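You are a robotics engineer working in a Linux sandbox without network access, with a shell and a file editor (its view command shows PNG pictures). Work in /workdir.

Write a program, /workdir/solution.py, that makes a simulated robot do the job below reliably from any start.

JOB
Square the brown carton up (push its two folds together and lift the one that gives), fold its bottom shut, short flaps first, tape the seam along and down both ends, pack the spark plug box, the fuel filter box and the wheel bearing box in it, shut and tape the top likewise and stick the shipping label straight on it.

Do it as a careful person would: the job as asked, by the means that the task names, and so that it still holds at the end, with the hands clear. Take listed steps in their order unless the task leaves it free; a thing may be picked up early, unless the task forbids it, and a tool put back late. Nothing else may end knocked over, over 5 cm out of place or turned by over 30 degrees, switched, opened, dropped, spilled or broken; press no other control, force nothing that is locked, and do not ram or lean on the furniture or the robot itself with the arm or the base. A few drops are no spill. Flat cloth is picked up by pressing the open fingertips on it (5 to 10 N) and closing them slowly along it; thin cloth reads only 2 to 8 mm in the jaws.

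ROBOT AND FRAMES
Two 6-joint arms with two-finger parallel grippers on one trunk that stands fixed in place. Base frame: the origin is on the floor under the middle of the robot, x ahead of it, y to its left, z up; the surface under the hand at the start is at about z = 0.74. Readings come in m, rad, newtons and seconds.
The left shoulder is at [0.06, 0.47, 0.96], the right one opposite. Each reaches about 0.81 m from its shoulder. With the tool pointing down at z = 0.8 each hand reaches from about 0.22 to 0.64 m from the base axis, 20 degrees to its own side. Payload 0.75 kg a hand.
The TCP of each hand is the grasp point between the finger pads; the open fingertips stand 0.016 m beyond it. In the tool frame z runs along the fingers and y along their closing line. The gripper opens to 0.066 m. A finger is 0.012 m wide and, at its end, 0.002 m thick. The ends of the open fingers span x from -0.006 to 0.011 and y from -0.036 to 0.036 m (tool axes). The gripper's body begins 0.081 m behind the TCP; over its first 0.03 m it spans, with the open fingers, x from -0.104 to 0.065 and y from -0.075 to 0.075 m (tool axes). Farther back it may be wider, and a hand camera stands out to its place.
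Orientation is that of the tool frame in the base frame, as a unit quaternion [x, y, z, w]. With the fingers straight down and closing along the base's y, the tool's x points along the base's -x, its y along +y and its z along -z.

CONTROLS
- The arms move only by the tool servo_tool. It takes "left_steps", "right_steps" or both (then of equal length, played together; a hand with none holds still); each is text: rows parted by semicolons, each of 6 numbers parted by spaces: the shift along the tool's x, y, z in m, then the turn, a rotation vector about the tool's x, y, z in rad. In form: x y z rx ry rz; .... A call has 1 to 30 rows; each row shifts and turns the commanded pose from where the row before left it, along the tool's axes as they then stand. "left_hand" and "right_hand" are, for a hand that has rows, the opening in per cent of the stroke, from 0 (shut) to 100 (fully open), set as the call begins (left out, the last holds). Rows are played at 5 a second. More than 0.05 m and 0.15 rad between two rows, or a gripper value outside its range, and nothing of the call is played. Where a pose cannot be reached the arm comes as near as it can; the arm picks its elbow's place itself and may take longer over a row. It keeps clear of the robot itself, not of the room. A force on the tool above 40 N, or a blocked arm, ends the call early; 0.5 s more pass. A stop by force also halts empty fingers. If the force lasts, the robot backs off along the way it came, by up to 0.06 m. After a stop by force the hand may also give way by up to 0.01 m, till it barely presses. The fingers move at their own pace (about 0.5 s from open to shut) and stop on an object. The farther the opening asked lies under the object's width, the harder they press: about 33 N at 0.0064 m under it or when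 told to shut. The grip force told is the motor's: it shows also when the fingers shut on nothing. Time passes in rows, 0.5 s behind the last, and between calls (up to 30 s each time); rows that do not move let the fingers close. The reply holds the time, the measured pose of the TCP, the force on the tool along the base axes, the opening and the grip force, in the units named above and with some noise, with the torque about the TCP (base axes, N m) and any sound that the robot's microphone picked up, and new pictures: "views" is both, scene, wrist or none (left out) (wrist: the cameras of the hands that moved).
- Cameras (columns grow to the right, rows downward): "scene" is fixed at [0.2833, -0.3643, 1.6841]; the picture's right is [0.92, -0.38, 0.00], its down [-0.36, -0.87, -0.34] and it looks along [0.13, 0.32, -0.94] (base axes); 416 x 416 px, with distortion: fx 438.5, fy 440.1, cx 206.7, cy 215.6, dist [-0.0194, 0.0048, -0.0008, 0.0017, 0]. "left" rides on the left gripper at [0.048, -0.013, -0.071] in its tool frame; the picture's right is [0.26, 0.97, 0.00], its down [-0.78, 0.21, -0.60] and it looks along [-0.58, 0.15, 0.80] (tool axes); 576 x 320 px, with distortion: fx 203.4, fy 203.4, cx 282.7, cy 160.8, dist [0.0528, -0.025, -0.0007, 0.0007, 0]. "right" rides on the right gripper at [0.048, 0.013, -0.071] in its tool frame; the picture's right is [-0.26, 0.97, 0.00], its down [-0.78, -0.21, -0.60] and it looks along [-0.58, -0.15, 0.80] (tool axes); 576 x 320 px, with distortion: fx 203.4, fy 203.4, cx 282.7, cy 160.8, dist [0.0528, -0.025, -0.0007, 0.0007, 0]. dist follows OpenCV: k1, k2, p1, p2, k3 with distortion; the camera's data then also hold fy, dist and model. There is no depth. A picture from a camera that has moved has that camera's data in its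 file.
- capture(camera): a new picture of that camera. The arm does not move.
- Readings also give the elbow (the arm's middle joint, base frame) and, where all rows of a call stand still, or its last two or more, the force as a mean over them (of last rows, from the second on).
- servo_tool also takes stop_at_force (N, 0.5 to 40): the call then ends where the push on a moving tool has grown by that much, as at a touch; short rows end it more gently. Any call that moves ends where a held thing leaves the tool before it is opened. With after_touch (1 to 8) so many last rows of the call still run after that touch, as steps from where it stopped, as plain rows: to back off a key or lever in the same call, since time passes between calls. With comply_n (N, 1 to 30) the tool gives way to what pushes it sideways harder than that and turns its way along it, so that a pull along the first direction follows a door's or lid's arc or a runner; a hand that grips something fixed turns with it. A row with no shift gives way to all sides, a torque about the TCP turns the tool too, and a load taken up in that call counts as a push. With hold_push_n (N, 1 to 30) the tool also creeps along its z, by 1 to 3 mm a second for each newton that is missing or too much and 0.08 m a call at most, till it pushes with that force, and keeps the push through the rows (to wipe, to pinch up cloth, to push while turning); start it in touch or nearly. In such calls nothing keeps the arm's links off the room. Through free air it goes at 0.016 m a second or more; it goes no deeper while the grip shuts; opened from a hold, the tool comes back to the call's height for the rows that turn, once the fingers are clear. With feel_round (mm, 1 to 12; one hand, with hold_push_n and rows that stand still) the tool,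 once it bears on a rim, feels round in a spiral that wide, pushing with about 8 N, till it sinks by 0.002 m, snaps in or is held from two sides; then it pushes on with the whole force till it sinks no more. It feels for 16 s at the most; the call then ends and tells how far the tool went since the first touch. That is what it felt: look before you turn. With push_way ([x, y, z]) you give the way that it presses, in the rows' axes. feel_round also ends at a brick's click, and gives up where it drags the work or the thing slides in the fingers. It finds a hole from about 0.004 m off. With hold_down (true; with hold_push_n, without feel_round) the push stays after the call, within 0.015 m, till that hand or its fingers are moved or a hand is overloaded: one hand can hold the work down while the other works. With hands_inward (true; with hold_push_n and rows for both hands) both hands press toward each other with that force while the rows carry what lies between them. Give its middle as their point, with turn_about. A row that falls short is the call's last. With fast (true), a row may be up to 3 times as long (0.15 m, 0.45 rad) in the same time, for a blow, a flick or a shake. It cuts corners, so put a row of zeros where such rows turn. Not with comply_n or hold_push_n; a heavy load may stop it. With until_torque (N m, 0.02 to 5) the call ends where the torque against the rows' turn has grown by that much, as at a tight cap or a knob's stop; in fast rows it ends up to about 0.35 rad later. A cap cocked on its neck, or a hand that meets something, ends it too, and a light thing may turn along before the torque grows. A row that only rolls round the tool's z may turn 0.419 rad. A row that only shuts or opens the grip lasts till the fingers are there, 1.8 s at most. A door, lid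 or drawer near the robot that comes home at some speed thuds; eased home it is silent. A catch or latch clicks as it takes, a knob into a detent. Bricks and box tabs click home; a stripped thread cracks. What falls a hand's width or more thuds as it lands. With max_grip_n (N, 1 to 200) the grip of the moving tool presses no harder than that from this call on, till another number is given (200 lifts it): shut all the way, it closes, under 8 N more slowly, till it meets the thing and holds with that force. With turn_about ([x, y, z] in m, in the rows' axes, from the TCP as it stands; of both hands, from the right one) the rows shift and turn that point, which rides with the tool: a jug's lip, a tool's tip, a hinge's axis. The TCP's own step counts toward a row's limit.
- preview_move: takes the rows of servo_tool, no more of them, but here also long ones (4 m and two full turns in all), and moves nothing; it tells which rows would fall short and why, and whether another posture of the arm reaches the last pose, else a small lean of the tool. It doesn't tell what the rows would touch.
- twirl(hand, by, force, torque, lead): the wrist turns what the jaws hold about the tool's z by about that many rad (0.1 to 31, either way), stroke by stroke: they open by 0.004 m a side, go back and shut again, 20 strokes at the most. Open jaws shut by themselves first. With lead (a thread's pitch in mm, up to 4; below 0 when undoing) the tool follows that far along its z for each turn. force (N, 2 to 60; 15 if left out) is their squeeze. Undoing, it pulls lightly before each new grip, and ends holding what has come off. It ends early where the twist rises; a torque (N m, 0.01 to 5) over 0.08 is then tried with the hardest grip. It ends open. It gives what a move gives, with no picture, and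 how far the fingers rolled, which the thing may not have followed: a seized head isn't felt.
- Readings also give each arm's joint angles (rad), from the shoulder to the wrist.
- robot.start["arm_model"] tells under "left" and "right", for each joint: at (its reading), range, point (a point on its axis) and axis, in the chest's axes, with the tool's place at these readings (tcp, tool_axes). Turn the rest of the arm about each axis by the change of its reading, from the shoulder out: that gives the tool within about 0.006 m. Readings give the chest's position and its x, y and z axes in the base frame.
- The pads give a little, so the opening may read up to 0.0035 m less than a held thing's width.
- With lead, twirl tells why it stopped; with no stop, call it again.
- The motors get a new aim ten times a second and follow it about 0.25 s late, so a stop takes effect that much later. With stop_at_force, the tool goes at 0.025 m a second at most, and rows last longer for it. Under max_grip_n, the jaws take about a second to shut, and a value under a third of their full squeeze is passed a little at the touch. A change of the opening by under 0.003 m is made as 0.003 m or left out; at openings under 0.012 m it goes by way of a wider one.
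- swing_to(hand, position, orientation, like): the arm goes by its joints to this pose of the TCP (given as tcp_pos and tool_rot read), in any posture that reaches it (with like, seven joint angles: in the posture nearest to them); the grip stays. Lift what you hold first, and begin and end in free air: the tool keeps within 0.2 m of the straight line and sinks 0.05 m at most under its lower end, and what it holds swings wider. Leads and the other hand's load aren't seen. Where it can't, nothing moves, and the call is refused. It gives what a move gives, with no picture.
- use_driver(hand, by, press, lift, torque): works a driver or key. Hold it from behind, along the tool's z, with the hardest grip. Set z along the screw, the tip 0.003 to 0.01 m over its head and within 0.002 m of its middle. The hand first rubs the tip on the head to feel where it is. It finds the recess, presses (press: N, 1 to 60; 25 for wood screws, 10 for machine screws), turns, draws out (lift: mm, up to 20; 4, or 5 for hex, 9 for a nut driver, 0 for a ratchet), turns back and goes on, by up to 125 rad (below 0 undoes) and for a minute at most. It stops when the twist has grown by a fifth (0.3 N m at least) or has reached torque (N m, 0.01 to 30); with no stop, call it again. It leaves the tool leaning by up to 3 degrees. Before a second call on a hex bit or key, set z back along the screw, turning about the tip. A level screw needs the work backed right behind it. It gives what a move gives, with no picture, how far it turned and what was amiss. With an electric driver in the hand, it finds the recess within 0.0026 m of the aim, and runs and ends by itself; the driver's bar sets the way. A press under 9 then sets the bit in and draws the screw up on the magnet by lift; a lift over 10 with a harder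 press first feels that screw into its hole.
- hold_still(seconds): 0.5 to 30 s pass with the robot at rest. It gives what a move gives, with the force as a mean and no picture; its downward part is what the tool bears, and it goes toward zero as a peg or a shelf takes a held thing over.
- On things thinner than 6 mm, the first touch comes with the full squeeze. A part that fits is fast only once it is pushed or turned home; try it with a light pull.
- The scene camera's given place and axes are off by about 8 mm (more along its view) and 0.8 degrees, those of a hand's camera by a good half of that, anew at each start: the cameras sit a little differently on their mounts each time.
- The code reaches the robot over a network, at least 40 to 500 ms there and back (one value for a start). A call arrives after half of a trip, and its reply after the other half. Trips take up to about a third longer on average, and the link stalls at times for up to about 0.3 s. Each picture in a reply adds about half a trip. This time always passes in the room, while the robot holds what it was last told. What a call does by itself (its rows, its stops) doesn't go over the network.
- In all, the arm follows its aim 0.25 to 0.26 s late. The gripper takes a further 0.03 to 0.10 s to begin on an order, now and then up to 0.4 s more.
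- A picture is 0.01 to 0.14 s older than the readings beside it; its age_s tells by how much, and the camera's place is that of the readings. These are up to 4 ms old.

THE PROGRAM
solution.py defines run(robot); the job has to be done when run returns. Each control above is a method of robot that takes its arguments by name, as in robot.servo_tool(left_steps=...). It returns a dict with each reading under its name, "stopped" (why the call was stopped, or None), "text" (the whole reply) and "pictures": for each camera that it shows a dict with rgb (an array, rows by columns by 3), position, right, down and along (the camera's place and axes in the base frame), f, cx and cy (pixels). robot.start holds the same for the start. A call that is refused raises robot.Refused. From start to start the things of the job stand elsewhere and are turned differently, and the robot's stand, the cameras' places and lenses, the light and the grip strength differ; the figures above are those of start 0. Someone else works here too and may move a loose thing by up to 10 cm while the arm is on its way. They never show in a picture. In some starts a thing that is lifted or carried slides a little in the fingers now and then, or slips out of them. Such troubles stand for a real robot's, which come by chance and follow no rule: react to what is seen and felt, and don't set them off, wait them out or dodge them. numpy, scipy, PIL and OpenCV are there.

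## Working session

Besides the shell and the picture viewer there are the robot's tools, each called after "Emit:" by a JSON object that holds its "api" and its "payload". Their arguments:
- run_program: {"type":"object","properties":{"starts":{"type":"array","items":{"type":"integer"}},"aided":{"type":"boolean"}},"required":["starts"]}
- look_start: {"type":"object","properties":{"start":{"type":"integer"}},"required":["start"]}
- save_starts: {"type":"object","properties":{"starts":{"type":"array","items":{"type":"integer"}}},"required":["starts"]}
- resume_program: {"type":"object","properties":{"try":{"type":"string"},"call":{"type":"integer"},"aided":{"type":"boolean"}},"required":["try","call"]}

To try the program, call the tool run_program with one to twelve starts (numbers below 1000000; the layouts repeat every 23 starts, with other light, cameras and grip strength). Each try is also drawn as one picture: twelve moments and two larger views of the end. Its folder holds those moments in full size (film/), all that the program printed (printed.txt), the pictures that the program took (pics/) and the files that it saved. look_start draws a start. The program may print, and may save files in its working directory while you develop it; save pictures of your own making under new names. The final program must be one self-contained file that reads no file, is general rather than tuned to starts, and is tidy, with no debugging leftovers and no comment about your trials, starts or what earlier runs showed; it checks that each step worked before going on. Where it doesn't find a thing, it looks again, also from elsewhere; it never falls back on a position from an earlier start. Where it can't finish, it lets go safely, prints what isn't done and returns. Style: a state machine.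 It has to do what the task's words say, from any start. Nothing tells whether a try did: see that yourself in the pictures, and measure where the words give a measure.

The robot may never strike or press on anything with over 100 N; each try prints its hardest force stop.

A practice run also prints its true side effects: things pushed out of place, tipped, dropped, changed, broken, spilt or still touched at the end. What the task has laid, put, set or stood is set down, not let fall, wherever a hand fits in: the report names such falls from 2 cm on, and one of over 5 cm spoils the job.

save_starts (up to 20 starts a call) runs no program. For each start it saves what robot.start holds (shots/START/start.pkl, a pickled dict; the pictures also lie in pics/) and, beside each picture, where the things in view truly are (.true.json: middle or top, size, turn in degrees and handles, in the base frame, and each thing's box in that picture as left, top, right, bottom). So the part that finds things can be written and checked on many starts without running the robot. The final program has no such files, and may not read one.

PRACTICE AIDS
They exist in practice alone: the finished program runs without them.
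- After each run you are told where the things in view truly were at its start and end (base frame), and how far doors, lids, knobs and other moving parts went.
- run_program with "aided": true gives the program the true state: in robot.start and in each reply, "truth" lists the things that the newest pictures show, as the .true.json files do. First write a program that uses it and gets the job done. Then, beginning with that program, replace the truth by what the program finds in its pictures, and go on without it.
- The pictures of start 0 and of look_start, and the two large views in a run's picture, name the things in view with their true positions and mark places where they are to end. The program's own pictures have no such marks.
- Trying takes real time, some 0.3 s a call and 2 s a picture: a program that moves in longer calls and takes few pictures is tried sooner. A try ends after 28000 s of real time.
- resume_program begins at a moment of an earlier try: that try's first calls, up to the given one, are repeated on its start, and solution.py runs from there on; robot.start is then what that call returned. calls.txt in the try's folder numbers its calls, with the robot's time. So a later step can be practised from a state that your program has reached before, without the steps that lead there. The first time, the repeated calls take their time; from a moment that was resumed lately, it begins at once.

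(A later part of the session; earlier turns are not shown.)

View /workdir/v/a.png

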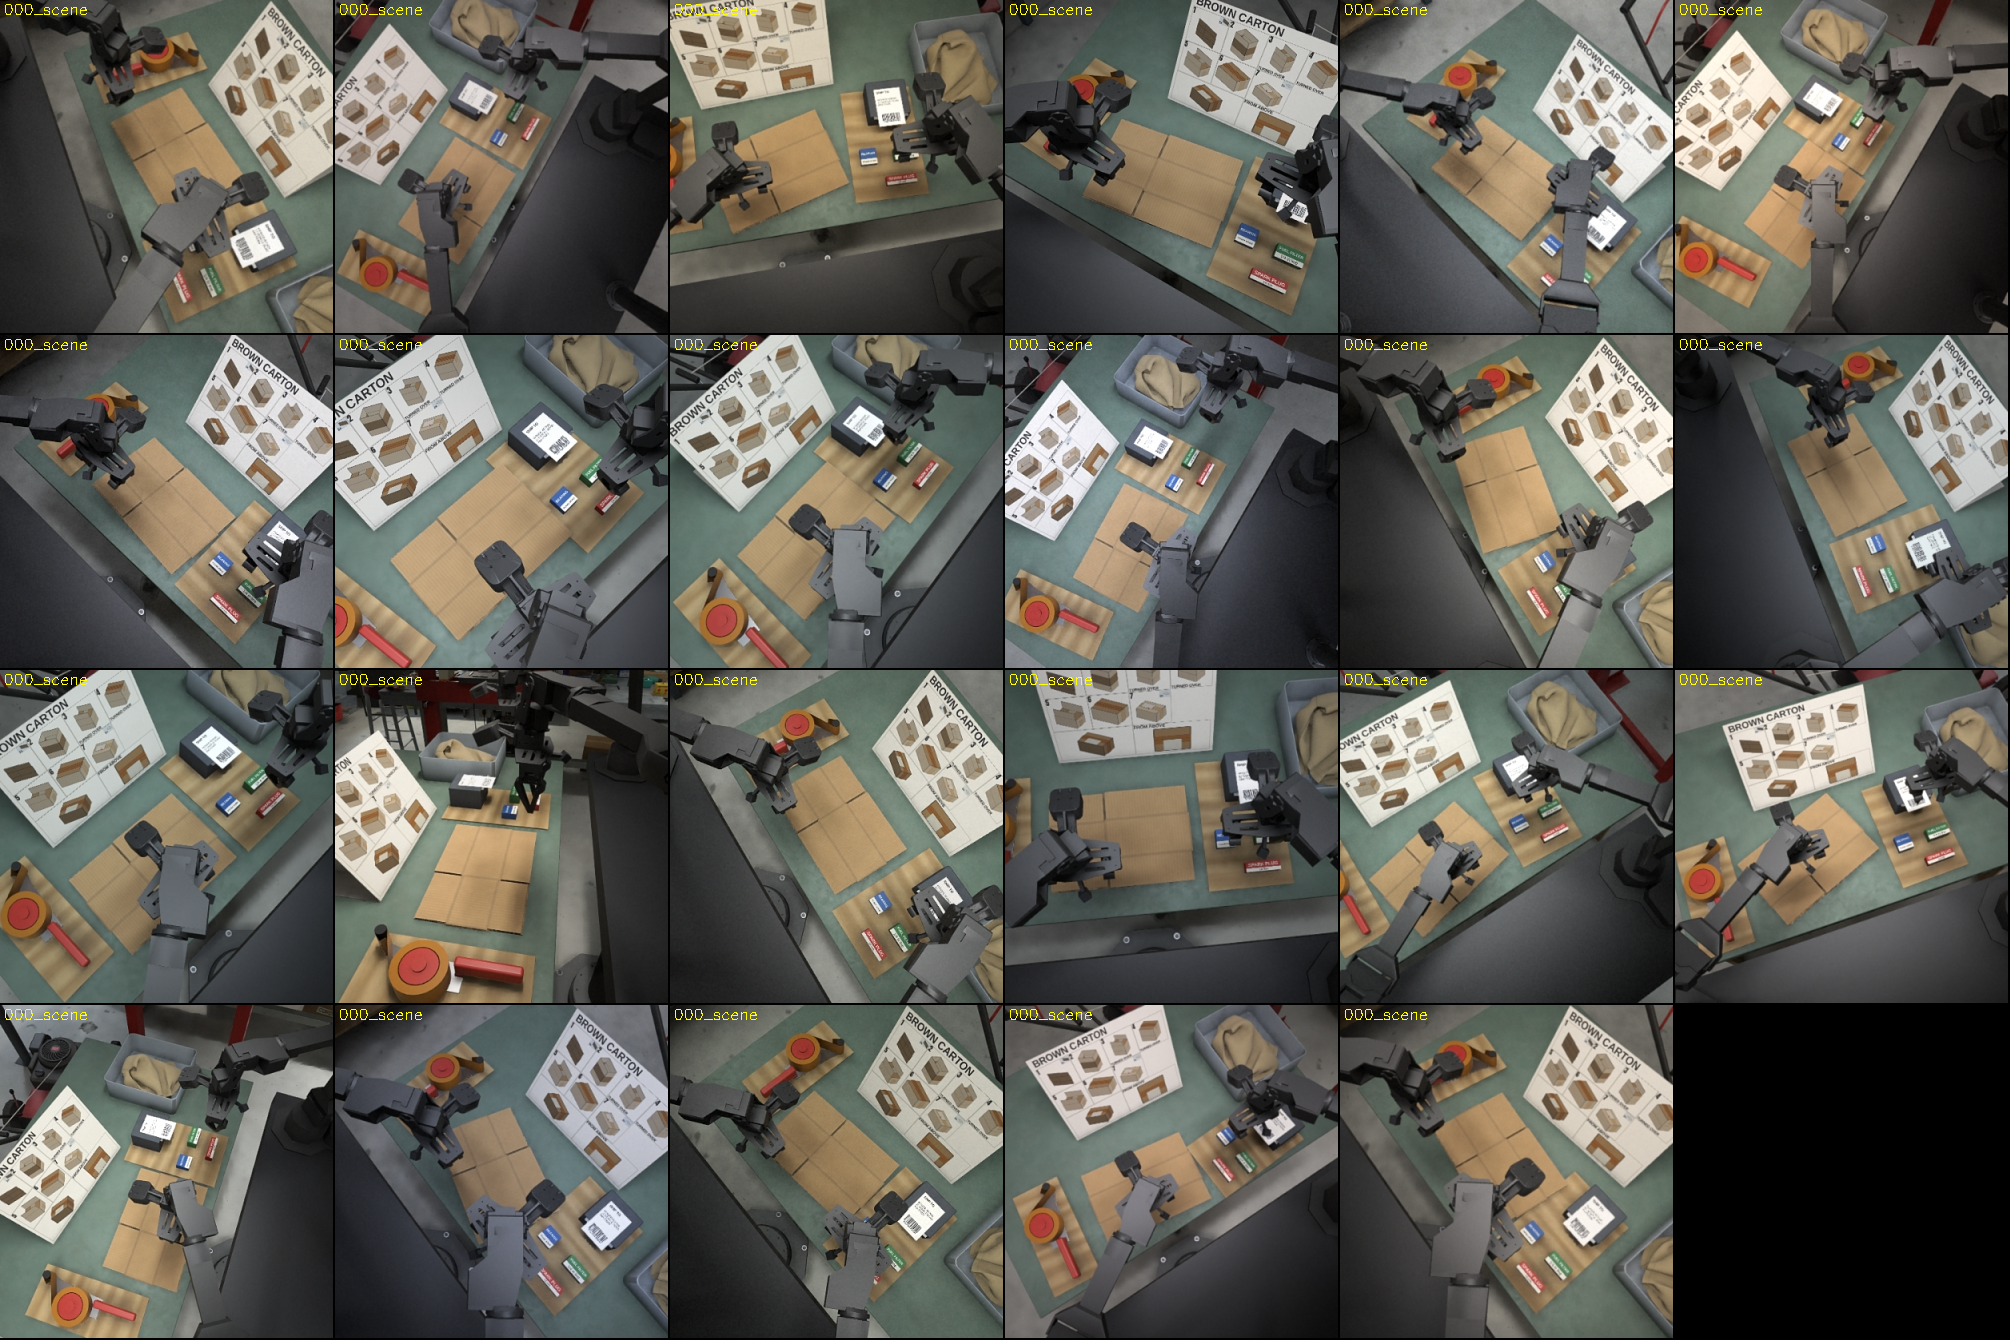

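```bash
cd /workdir && ls && ls src dev && wc -l src/*.py dev/*.py | tail -100
```

```text
dev
kin0.py
pics
runs
shots
solution.py
src
start0
tab.py
v
dev:
__pycache__
base.py
bot.py
cam.py
crop.py
design.py
dry.py
e1.py
e10.py
e11.py
e12.py
e13.py
e14.py
e15.py
e16.py
e17.py
e18.py
e19.py
e2.py
e20.py
e21.py
e22.py
e23.py
e24.py
e25.py
e26.py
e27.py
e28.py
e29.py
e3.py
e30.py
e31.py
e32.py
e33.py
e34.py
e35.py
e36.py
e37.py
e38.py
e39.py
e4.py
e5.py
e6.py
e7.py
e8.py
e9.py
felt.py
fit1.py
fric.py
geo.py
harness.py
lg.sh
load.py
mont.py
ortho.py
pnp.py
s1.py
show.py
steps.py
t1.py
t10.py
t11.py
t2.py
t20.py
t21.py
t22.py
t23.py
t24.py
t25.py
t26.py
t27.py
t28.py
t29.py
t3.py
t30.py
t31.py
t32.py
t4.py
t5.py
t6.py
t7.py
t8.py
t9.py
truth0.py
use.sh
world.py

src:
p1_core.py
p2_survey.py
   461 src/p1_core.py
   240 src/p2_survey.py
    42 dev/base.py
    28 dev/bot.py
    33 dev/cam.py
     9 dev/crop.py
    47 dev/design.py
    39 dev/dry.py
    27 dev/e1.py
    11 dev/e10.py
    19 dev/e11.py
    18 dev/e12.py
    39 dev/e13.py
    36 dev/e14.py
    41 dev/e15.py
    25 dev/e16.py
    26 dev/e17.py
    35 dev/e18.py
    17 dev/e19.py
    11 dev/e2.py
    28 dev/e20.py
    26 dev/e21.py
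    15 dev/e22.py
    17 dev/e23.py
    19 dev/e24.py
    19 dev/e25.py
    24 dev/e26.py
    23 dev/e27.py
    18 dev/e28.py
    21 dev/e29.py
    16 dev/e3.py
    20 dev/e30.py
    19 dev/e31.py
    28 dev/e32.py
    27 dev/e33.py
    35 dev/e34.py
    38 dev/e35.py
    31 dev/e36.py
    21 dev/e37.py
    15 dev/e38.py
    21 dev/e39.py
    28 dev/e4.py
    20 dev/e5.py
    47 dev/e6.py
    25 dev/e7.py
    18 dev/e8.py
    22 dev/e9.py
    16 dev/felt.py
    45 dev/fit1.py
    16 dev/fric.py
    47 dev/geo.py
    65 dev/harness.py
    23 dev/load.py
    15 dev/mont.py
    11 dev/ortho.py
    62 dev/pnp.py
    17 dev/s1.py
     7 dev/show.py
    98 dev/steps.py
    14 dev/t1.py
    21 dev/t10.py
     6 dev/t11.py
    14 dev/t2.py
    11 dev/t20.py
     8 dev/t21.py
    15 dev/t22.py
    15 dev/t23.py
    18 dev/t24.py
    16 dev/t25.py
    12 dev/t26.py
    10 dev/t27.py
    16 dev/t28.py
     5 dev/t29.py
    10 dev/t3.py
     6 dev/t30.py
     8 dev/t31.py
    22 dev/t32.py
    20 dev/t4.py
    10 dev/t5.py
    20 dev/t6.py
     7 dev/t7.py
     4 dev/t8.py
    13 dev/t9.py
    20 dev/truth0.py
    29 dev/world.py
  2617 total
```

```bash
cd /workdir && cat src/p1_core.py
```

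```text
import math

import cv2
import numpy as np
from scipy import ndimage
from scipy.interpolate import make_interp_spline
from scipy.optimize import least_squares
from scipy.spatial.transform import Rotation

DEG = math.pi / 180
X, Y, Z = np.eye(3)
DOWN = np.diag([-1.0, 1.0, -1.0])
TABLE = 0.74
BOARD_TOP = TABLE + 0.006
TIP = 0.016                      # fingertips beyond the TCP
STROKE = 0.066


class Trouble(Exception):
    """A step did not work out."""


class Lost(Trouble):
    """What the fingers held has left them."""


# ---------------------------------------------------------------- geometry

def vec(*a):
    return np.array(a, float)


def unit(v):
    v = np.asarray(v, float)
    return v / np.linalg.norm(v)


def wrap(a, period=2 * math.pi):
    return (a + period / 2) % period - period / 2


def turn(v):
    """Rotation matrix of a rotation vector."""
    return cv2.Rodrigues(np.asarray(v, float).copy())[0]


def rotvec(R):
    return Rotation.from_matrix(R).as_rotvec()


def rx(a):
    c, s = math.cos(a), math.sin(a)
    return np.array([[1, 0, 0], [0, c, -s], [0, s, c]])


def ry(a):
    c, s = math.cos(a), math.sin(a)
    return np.array([[c, 0, s], [0, 1, 0], [-s, 0, c]])


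def rz(a):
    c, s = math.cos(a), math.sin(a)
    return np.array([[c, -s, 0], [s, c, 0], [0, 0, 1]])


def aim(z, x):
    """Rotation whose z is given and whose x lies as near to the given one as it can."""
    z = unit(z)
    x = unit(x - z * (z @ x))
    return np.column_stack([x, np.cross(z, x), z])


class Pose:
    def __init__(self, p=(0, 0, 0), R=None):
        self.p = np.array(p, float)
        self.R = np.eye(3) if R is None else np.array(R, float)

    def __matmul__(self, other):
        if isinstance(other, Pose):
            return Pose(self.p + self.R @ other.p, self.R @ other.R)
        return np.asarray(other, float) @ self.R.T + self.p

    def inv(self):
        return Pose(-self.R.T @ self.p, self.R.T)

    def shifted(self, d):
        return Pose(self.p + d, self.R)

    def back(self, d):
        return self.shifted(-d * self.R[:, 2])

    def toward(self, other, t):
        return Pose(self.p + t * (other.p - self.p), self.R @ turn(t * rotvec(self.R.T @ other.R)))

    def gap(self, other):
        return np.linalg.norm(other.p - self.p), np.linalg.norm(rotvec(self.R.T @ other.R))

    @property
    def yaw(self):
        return math.atan2(self.R[1, 0], self.R[0, 0])


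def nudge(v):
    return Pose(v[:3], turn(v[3:6]))


def flat(x, y, yaw, z=0.0):
    return Pose((x, y, z), rz(yaw))


def tip_at(p, R):
    """Pose of the TCP that puts the middle of the fingertips at p."""
    return Pose(p, R).back(TIP)


class Block:
    """An upright box standing on the table, given by its footprint and height."""

    def __init__(self, place, length, width, height):
        self.frame = Pose((*place.p[:2], TABLE + height / 2), place.R)
        self.half = vec(length, width, height) / 2

    def distance(self, points):
        out = abs(self.frame.inv() @ points) - self.half
        return np.linalg.norm(np.maximum(out, 0), axis=-1) + np.minimum(out.max(-1), 0)


def lattice(low, high, step=0.02):
    axes = [np.linspace(a, b, math.ceil((b - a) / step) + 1) for a, b in zip(low, high)]
    return np.stack(np.meshgrid(*axes, indexing="ij"), -1).reshape(-1, 3)


def finger_points(width):
    """Points on the edges of both fingers, in the tool frame."""
    return np.array([(x, side * (width / 2 + y), TIP - 0.071 * t)
                     for t in np.linspace(0, 1, 8) for side in (1, -1)
                     for x in (-0.002 - 0.022 * t, 0.010 + 0.02 * t) for y in (0, 0.002 + 0.025 * t)])


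HAND_BODY = np.vstack([lattice((-0.03, -0.075, -0.105), (0.03, 0.075, -0.075)),
                       lattice((0.04, -0.027, -0.09), (0.064, 0.027, -0.066)),
                       lattice((-0.11, -0.022, -0.14), (-0.06, 0.022, -0.09)),
                       lattice((-0.033, -0.033, -0.23), (0.033, 0.033, -0.105), 0.033)])


# ---------------------------------------------------------------- arms

class Arm:
    """Kinematics of one arm, with the errors that the survey finds in its readings."""

    LIMITS = np.array([[-3.054, 3.054], [-1.815, 1.2217], [0.2, 3.106],
                       [-3.054, 3.054], [-1.83, 2.199], [-3.054, 3.054]])
    UPPER, FORE, HAND = vec(0.0596, 0, 0.3), 0.3, 0.1998
    SOFTNESS = vec(0.38, 0.205, 0.17, 0.68, 0.3, 3.5) * DEG        # per N m
    push = np.zeros(3)                                             # force that is to be exerted ...
    probe = TIP * Z                                                # ... by this point of the tool frame
    load = (0.0, np.zeros(3))                                      # mass and centre of what the hand carries

    def __init__(self, name):
        self.name = name
        self.side = 1 if name == "left" else -1
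        self.shoulder = vec(0.06, 0.47 * self.side, 0.96)
        self.errors = np.zeros(18)        # joint zeros, place of the base, seat of the camera
        self.q = self.goal = self.sent = None
        self.width = STROKE
        self.drift = np.zeros(6)          # what the model of sag and friction misses
        self.slack = np.zeros(6)          # side of its friction that each joint rests on
        self.anchored = False

    def chain(self, q):
        """Nominal tool pose, and a point and the direction of each joint's axis."""
        s = -self.side
        R0 = rz(s * q[0])
        R1 = R0 @ ry(q[1])
        R2 = R1 @ ry(q[2])
        R3 = R2 @ rz(s * q[3])
        R4 = R3 @ ry(q[4])
        elbow = self.shoulder + R1 @ self.UPPER
        wrist = elbow + R2[:, 2] * self.FORE
        tool = Pose(wrist + R4[:, 2] * self.HAND, R4 @ rz(s * q[5]))
        points = np.array([self.shoulder, self.shoulder, elbow, wrist, wrist, wrist])
        axes = np.array([s * Z, R0[:, 1], R0[:, 1], s * R2[:, 2], R3[:, 1], s * R4[:, 2]])
        return tool, points, axes

    def base(self, errors):
        R = turn(errors[9:12])
        return Pose(self.shoulder + errors[6:9] - R @ self.shoulder, R)

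    def fk(self, q, errors=None):
        errors = self.errors if errors is None else errors
        return self.base(errors) @ self.chain(q + errors[:6])[0]

    @property
    def wrist(self):
        """The way that the wrist is bent: 1 or -1."""
        return 1 if self.goal is None or self.goal[4] > 0 else -1

    def ik(self, pose, wrist=None):
        """Joint readings that put the tool at the pose, or None."""
        q = self.solve(self.base(self.errors).inv() @ pose, wrist or self.wrist)
        return None if q is None else q - self.errors[:6]

    def solve(self, pose, wrist):
        s = -self.side
        w = pose.p - pose.R[:, 2] * self.HAND - self.shoulder
        upper, crook = np.linalg.norm(self.UPPER), math.atan2(self.UPPER[0], self.UPPER[2])
        c = (w @ w - upper ** 2 - self.FORE ** 2) / (2 * upper * self.FORE)
        if abs(c) > 1:
            return None
        bend, swing = math.acos(c), math.atan2(w[1], w[0])
        lean = (math.atan2(math.hypot(w[0], w[1]), w[2]) - crook
                - math.atan2(self.FORE * math.sin(bend), upper + self.FORE * c))
        M = (rz(swing) @ ry(lean + bend + crook)).T @ pose.R
        return vec(s * swing, lean, bend + crook, s * math.atan2(wrist * M[1, 2], wrist * M[0, 2]),
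                   wrist * math.acos(min(1.0, max(-1.0, M[2, 2]))), s * math.atan2(wrist * M[2, 1], -wrist * M[2, 0]))

    def room(self, pose, wrist=None):
        """Angle left before the nearest joint stop or a straight wrist; below 0 if the pose is out of reach."""
        q = self.ik(pose, wrist)
        if q is None:
            return -1.0
        return min(abs(q[4]) - 0.12, *(q - self.LIMITS[:, 0]), *(self.LIMITS[:, 1] - q))

    def give(self, q):
        """Sag and friction band of each joint, in rad."""
        tool, points, axes = self.chain(q)
        elbow, wrist = points[2], points[3]
        load = np.zeros(6)
        for mass, centre, borne in ((0.8, 0.3 * self.shoulder + 0.7 * elbow, 2),
                                    (0.73, 0.38 * elbow + 0.62 * wrist, 3),
                                    (0.72, wrist + tool.R @ vec(-0.01, 0, 0.069), 6)):
            moments = np.cross(centre - points[:borne], -9.81 * mass * Z)
            load[:borne] += (moments * axes[:borne]).sum(1)
        sag = vec(0, 0.205, 0.103, 0.8, 0.7, 0) * DEG * load
        for point, force in ((self.probe, self.push), (self.load[1], 9.81 * self.load[0] * Z)):
            sag -= self.SOFTNESS * (np.cross(tool @ point - points, force) * axes).sum(1)
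        return sag, vec(0.18, 0.68 + 0.07 * abs(load[1]), 0.5, 0.17, 0.3, 0.27) * DEG

    def command(self, q):
        """Nominal pose to ask for, so that the joints come to rest at q."""
        self.slack = np.clip(self.slack + (q - self.goal) / (0.25 * DEG), -1, 1)
        self.goal = q
        sag, band = self.give(q)
        return self.chain(q - sag + band * self.slack + self.drift)[0]

    @property
    def pose(self):
        return self.fk(self.q)

    @property
    def target(self):
        return self.fk(self.goal)

    @property
    def miss(self):
        return self.pose.gap(self.target)[0]


# ---------------------------------------------------------------- cameras

class View:
    """One picture with the pose of its camera."""

    def __init__(self, picture, arm=None):
        self.rgb = np.asarray(picture["rgb"])
        self.focal = vec(picture["f"], picture.get("fy", picture["f"]))
        self.centre = vec(picture["cx"], picture["cy"])
        self.dist = np.asarray(picture.get("dist", np.zeros(5)), float)
        u, _, v = np.linalg.svd(np.column_stack([picture[k] for k in ("right", "down", "along")]))
        self.told = self.pose = Pose(picture["position"], u @ v)
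        self.arm = arm
        if arm is not None:
            self.q, self.width = arm.q.copy(), arm.width
            self.seat = arm.chain(self.q)[0].inv() @ self.told

    def placed(self, errors):
        if self.arm is None:
            return self.told @ nudge(errors)
        return self.arm.fk(self.q, errors) @ self.seat @ nudge(errors[12:])

    def project(self, points):
        """Pixels of the points; those behind or far beside the camera land outside the picture."""
        local = (np.asarray(points, float).reshape(-1, 3) - self.pose.p) @ self.pose.R
        x, y = (local[:, :2] / np.maximum(local[:, 2:], 1e-4)).T
        r2 = np.minimum(x * x + y * y, 3.0)
        k1, k2, p1, p2, k3 = self.dist
        gain = 1 + r2 * (k1 + r2 * (k2 + r2 * k3))
        uv = np.column_stack([x * gain + 2 * p1 * x * y + p2 * (r2 + 2 * x * x),
                              y * gain + 2 * p2 * x * y + p1 * (r2 + 2 * y * y)])
        uv[local[:, 2] < 0.005] = -1e4
        return np.clip(uv * self.focal + self.centre, -1e4, 1e4)

    def sights(self, uv):
        """Unit rays through the pixels, in the camera's frame."""
        K = np.array([[self.focal[0], 0, self.centre[0]], [0, self.focal[1], self.centre[1]], [0, 0, 1]])
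        n = cv2.undistortPoints(np.asarray(uv, float).reshape(-1, 1, 2), K, self.dist).reshape(-1, 2)
        rays = np.column_stack([n, np.ones(len(n))])
        return rays / np.linalg.norm(rays, axis=1, keepdims=True)

    def on_level(self, uv, z):
        rays = self.sights(uv) @ self.pose.R.T
        return self.pose.p + rays * ((z - self.pose.p[2]) / rays[:, 2:])

    def sample(self, image, points, shape):
        uv = self.project(points).reshape(*shape, 2).astype(np.float32)
        return cv2.remap(image, uv[..., 0], uv[..., 1], cv2.INTER_LINEAR)


# ---------------------------------------------------------------- motion

class Body:
    """Moves the arms along paths of true tool poses and takes pictures."""

    ROW = 0.2
    heard = []

    def __init__(self, robot):
        self.robot = robot
        self.left, self.right = Arm("left"), Arm("right")
        self.arms = {"left": self.left, "right": self.right}
        self.scene_errors = np.zeros(6)
        self.read(robot.start)
        for arm in self.arms.values():
            self.reset(arm)

    def read(self, reply):
        self.heard += [line[6:].strip() for line in reply.get("text", "").splitlines() if line.startswith("heard:")]
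        for name, arm in self.arms.items():
            if name + "_tcp_pos" not in reply:
                continue
            arm.width = float(reply[name + "_grip_width"])
            arm.force = np.array(reply[name + "_ft_force"], float)
            q = np.delete(np.array(reply[name + "_joint angles"], float), 2)
            arm.q = q
        return reply

    def call(self, control, **arguments):
        try:
            return self.read(getattr(self.robot, control)(**arguments))
        except self.robot.Refused as refusal:
            raise Trouble(f"{control} was refused: {refusal}")

    @staticmethod
    def reset(arm):
        arm.drift, arm.slack, arm.push, arm.anchored = np.zeros(6), np.zeros(6), np.zeros(3), False
        arm.goal = arm.q.copy()
        arm.sent = arm.command(arm.goal)

    def look(self, camera):
        picture = self.call("capture", camera=camera)
        picture = picture["pictures"][camera] if "pictures" in picture else picture
        view = View(picture, self.arms.get(camera))
        view.pose = view.placed(self.scene_errors if view.arm is None else view.arm.errors)
        return view

    def swing(self, arm, q):
        """Goes by the joints, in free air. This also fixes where the commanded pose is."""
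        arm.goal = arm.q.copy()
        asked = arm.command(q)
        try:
            reply = self.call("swing_to", hand=arm.name, position=asked.p.tolist(),
                              orientation=Rotation.from_matrix(asked.R).as_quat().tolist(),
                              like=np.insert(q, 2, 0.0).tolist())
        except Trouble:
            self.reset(arm)
            raise
        arm.sent, arm.anchored = asked, True
        self.check(reply, [arm])

    def check(self, reply, arms):
        if reply.get("stopped"):
            for arm in arms:
                self.reset(arm)
            raise (Lost if "left the tool" in reply["stopped"] else Trouble)(f"the move was stopped: {reply['stopped']}")

    def play(self, joints, push=None, **options):
        """Plays rows of joint readings; joints maps each moving arm to its rows, push to its force at their end or at each."""
        count = len(next(iter(joints.values())))
        ramps = {arm: force if np.ndim(force) == 2 else np.linspace(arm.push, force, count + 1)[1:]
                 for arm, force in (push or {}).items()}
        joints = {**{arm: [arm.goal] * count for arm in ramps}, **joints}
        rows = {arm: [] for arm in joints}
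        for n, stations in enumerate(zip(*joints.values())):
            steps = {}
            for arm, q in zip(joints, stations):
                if arm in ramps:
                    arm.push = ramps[arm][n]
                asked = arm.command(q)
                steps[arm], arm.sent = arm.sent.inv() @ asked, asked
            gaps = np.array([Pose().gap(step) for step in steps.values()])
            parts = max(1, math.ceil((gaps / (0.049, 0.148)).max()))
            for arm, step in steps.items():
                spin = rotvec(step.R) / parts
                rows[arm] += [np.r_[turn(-i * spin) @ step.p / parts, spin] for i in range(parts)]
        for first in range(0, len(next(iter(rows.values()))), 30):
            texts = {arm.name + "_steps": "; ".join(" ".join(f"{v:.6f}" for v in row) for row in part[first:first + 30])
                     for arm, part in rows.items()}
            self.check(self.call("servo_tool", views="none", **texts, **options), joints)

    def move(self, paths, speed=0.12, spin=0.5, push=None, **options):
        """Follows straight lines through the poses; paths maps each moving arm to as many of them."""
        paths = {arm: [path] if isinstance(path, Pose) else list(path) for arm, path in paths.items()}
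        joints = {arm: [] for arm in paths}
        last = {arm: arm.target for arm in paths}
        arrivals = [0]
        for goals in zip(*paths.values()):
            gaps = [last[arm].gap(goal) for arm, goal in zip(paths, goals)]
            count = max(1, *(math.ceil(max(d / speed, a / spin) / self.ROW - 1e-6) for d, a in gaps))
            for arm, goal in zip(paths, goals):
                for i in range(1, count + 1):
                    pose = last[arm].toward(goal, i / count)
                    q = arm.ik(pose)
                    if arm.room(pose) < 0 or abs(q - (joints[arm] or [arm.goal])[-1]).max() > 1.0:
                        raise Trouble(f"the {arm.name} arm cannot follow a path near {pose.p.round(3)}")
                    joints[arm].append(q)
                last[arm] = goal
            arrivals.append(arrivals[-1] + count)
        push = {arm: force if np.ndim(force) == 1 else make_interp_spline(arrivals, [arm.push, *force], 1)(
            np.arange(arrivals[-1]) + 1) for arm, force in (push or {}).items()}
        self.play(joints, push, **options)

    def sweep(self, goals, speed=0.2, spin=0.65, **options):
        """Goes straight through joint space; goals maps each moving arm to its joint readings."""
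        shares = np.linspace(0, 1, 21)
        count = 1
        for arm, q in goals.items():
            arm.drift = np.zeros(6)
            poses = [arm.fk(arm.goal + t * (q - arm.goal)) for t in shares]
            far, turned = np.max([a.gap(b) for a, b in zip(poses, poses[1:])], axis=0) * 20
            count = max(count, math.ceil(max(far / speed, turned / spin, abs(q - arm.goal).max() / 1.2) / self.ROW))
        self.play({arm: list(np.linspace(arm.goal, q, count + 1)[1:]) for arm, q in goals.items()}, **options)

    def settle(self, *arms, within=0.0015, tries=3):
        """Takes up what sag and friction have left, in free air."""
        if any(arm.miss > 0.011 for arm in arms):
            raise Trouble("a hand is held up by something")
        for _ in range(tries):
            off = [arm for arm in arms if arm.miss > within]
            if not off:
                return
            for arm in off:
                miss = arm.goal - arm.q
                far = abs(miss) > 0.12 * DEG
                onward = far & (np.sign(miss) * arm.slack > 0.5)
                arm.drift += np.where(onward, 1.0, 0.6 * far) * miss
                arm.slack = np.where(far, np.sign(miss), arm.slack)
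            self.play({arm: [arm.goal] for arm in off})

    def press(self, push, rows=4):
        """Changes the force that the fingertips exert where they are."""
        for arm, force in push.items():
            before, sag = arm.push, arm.give(arm.goal)[0]
            arm.push = force
            arm.slack = np.clip(arm.slack + (sag - arm.give(arm.goal)[0]) / (0.25 * DEG), -1, 1)
            arm.push = before
        self.play({arm: [arm.goal] * rows for arm in push}, push)

    def grip(self, arm, width, force=200):
        """Sets the opening and waits for the fingers."""
        self.play({arm: [arm.goal] * 3}, max_grip_n=force,
                  **{arm.name + "_hand": float(np.clip(100 * width / STROKE, 0, 100))})
```

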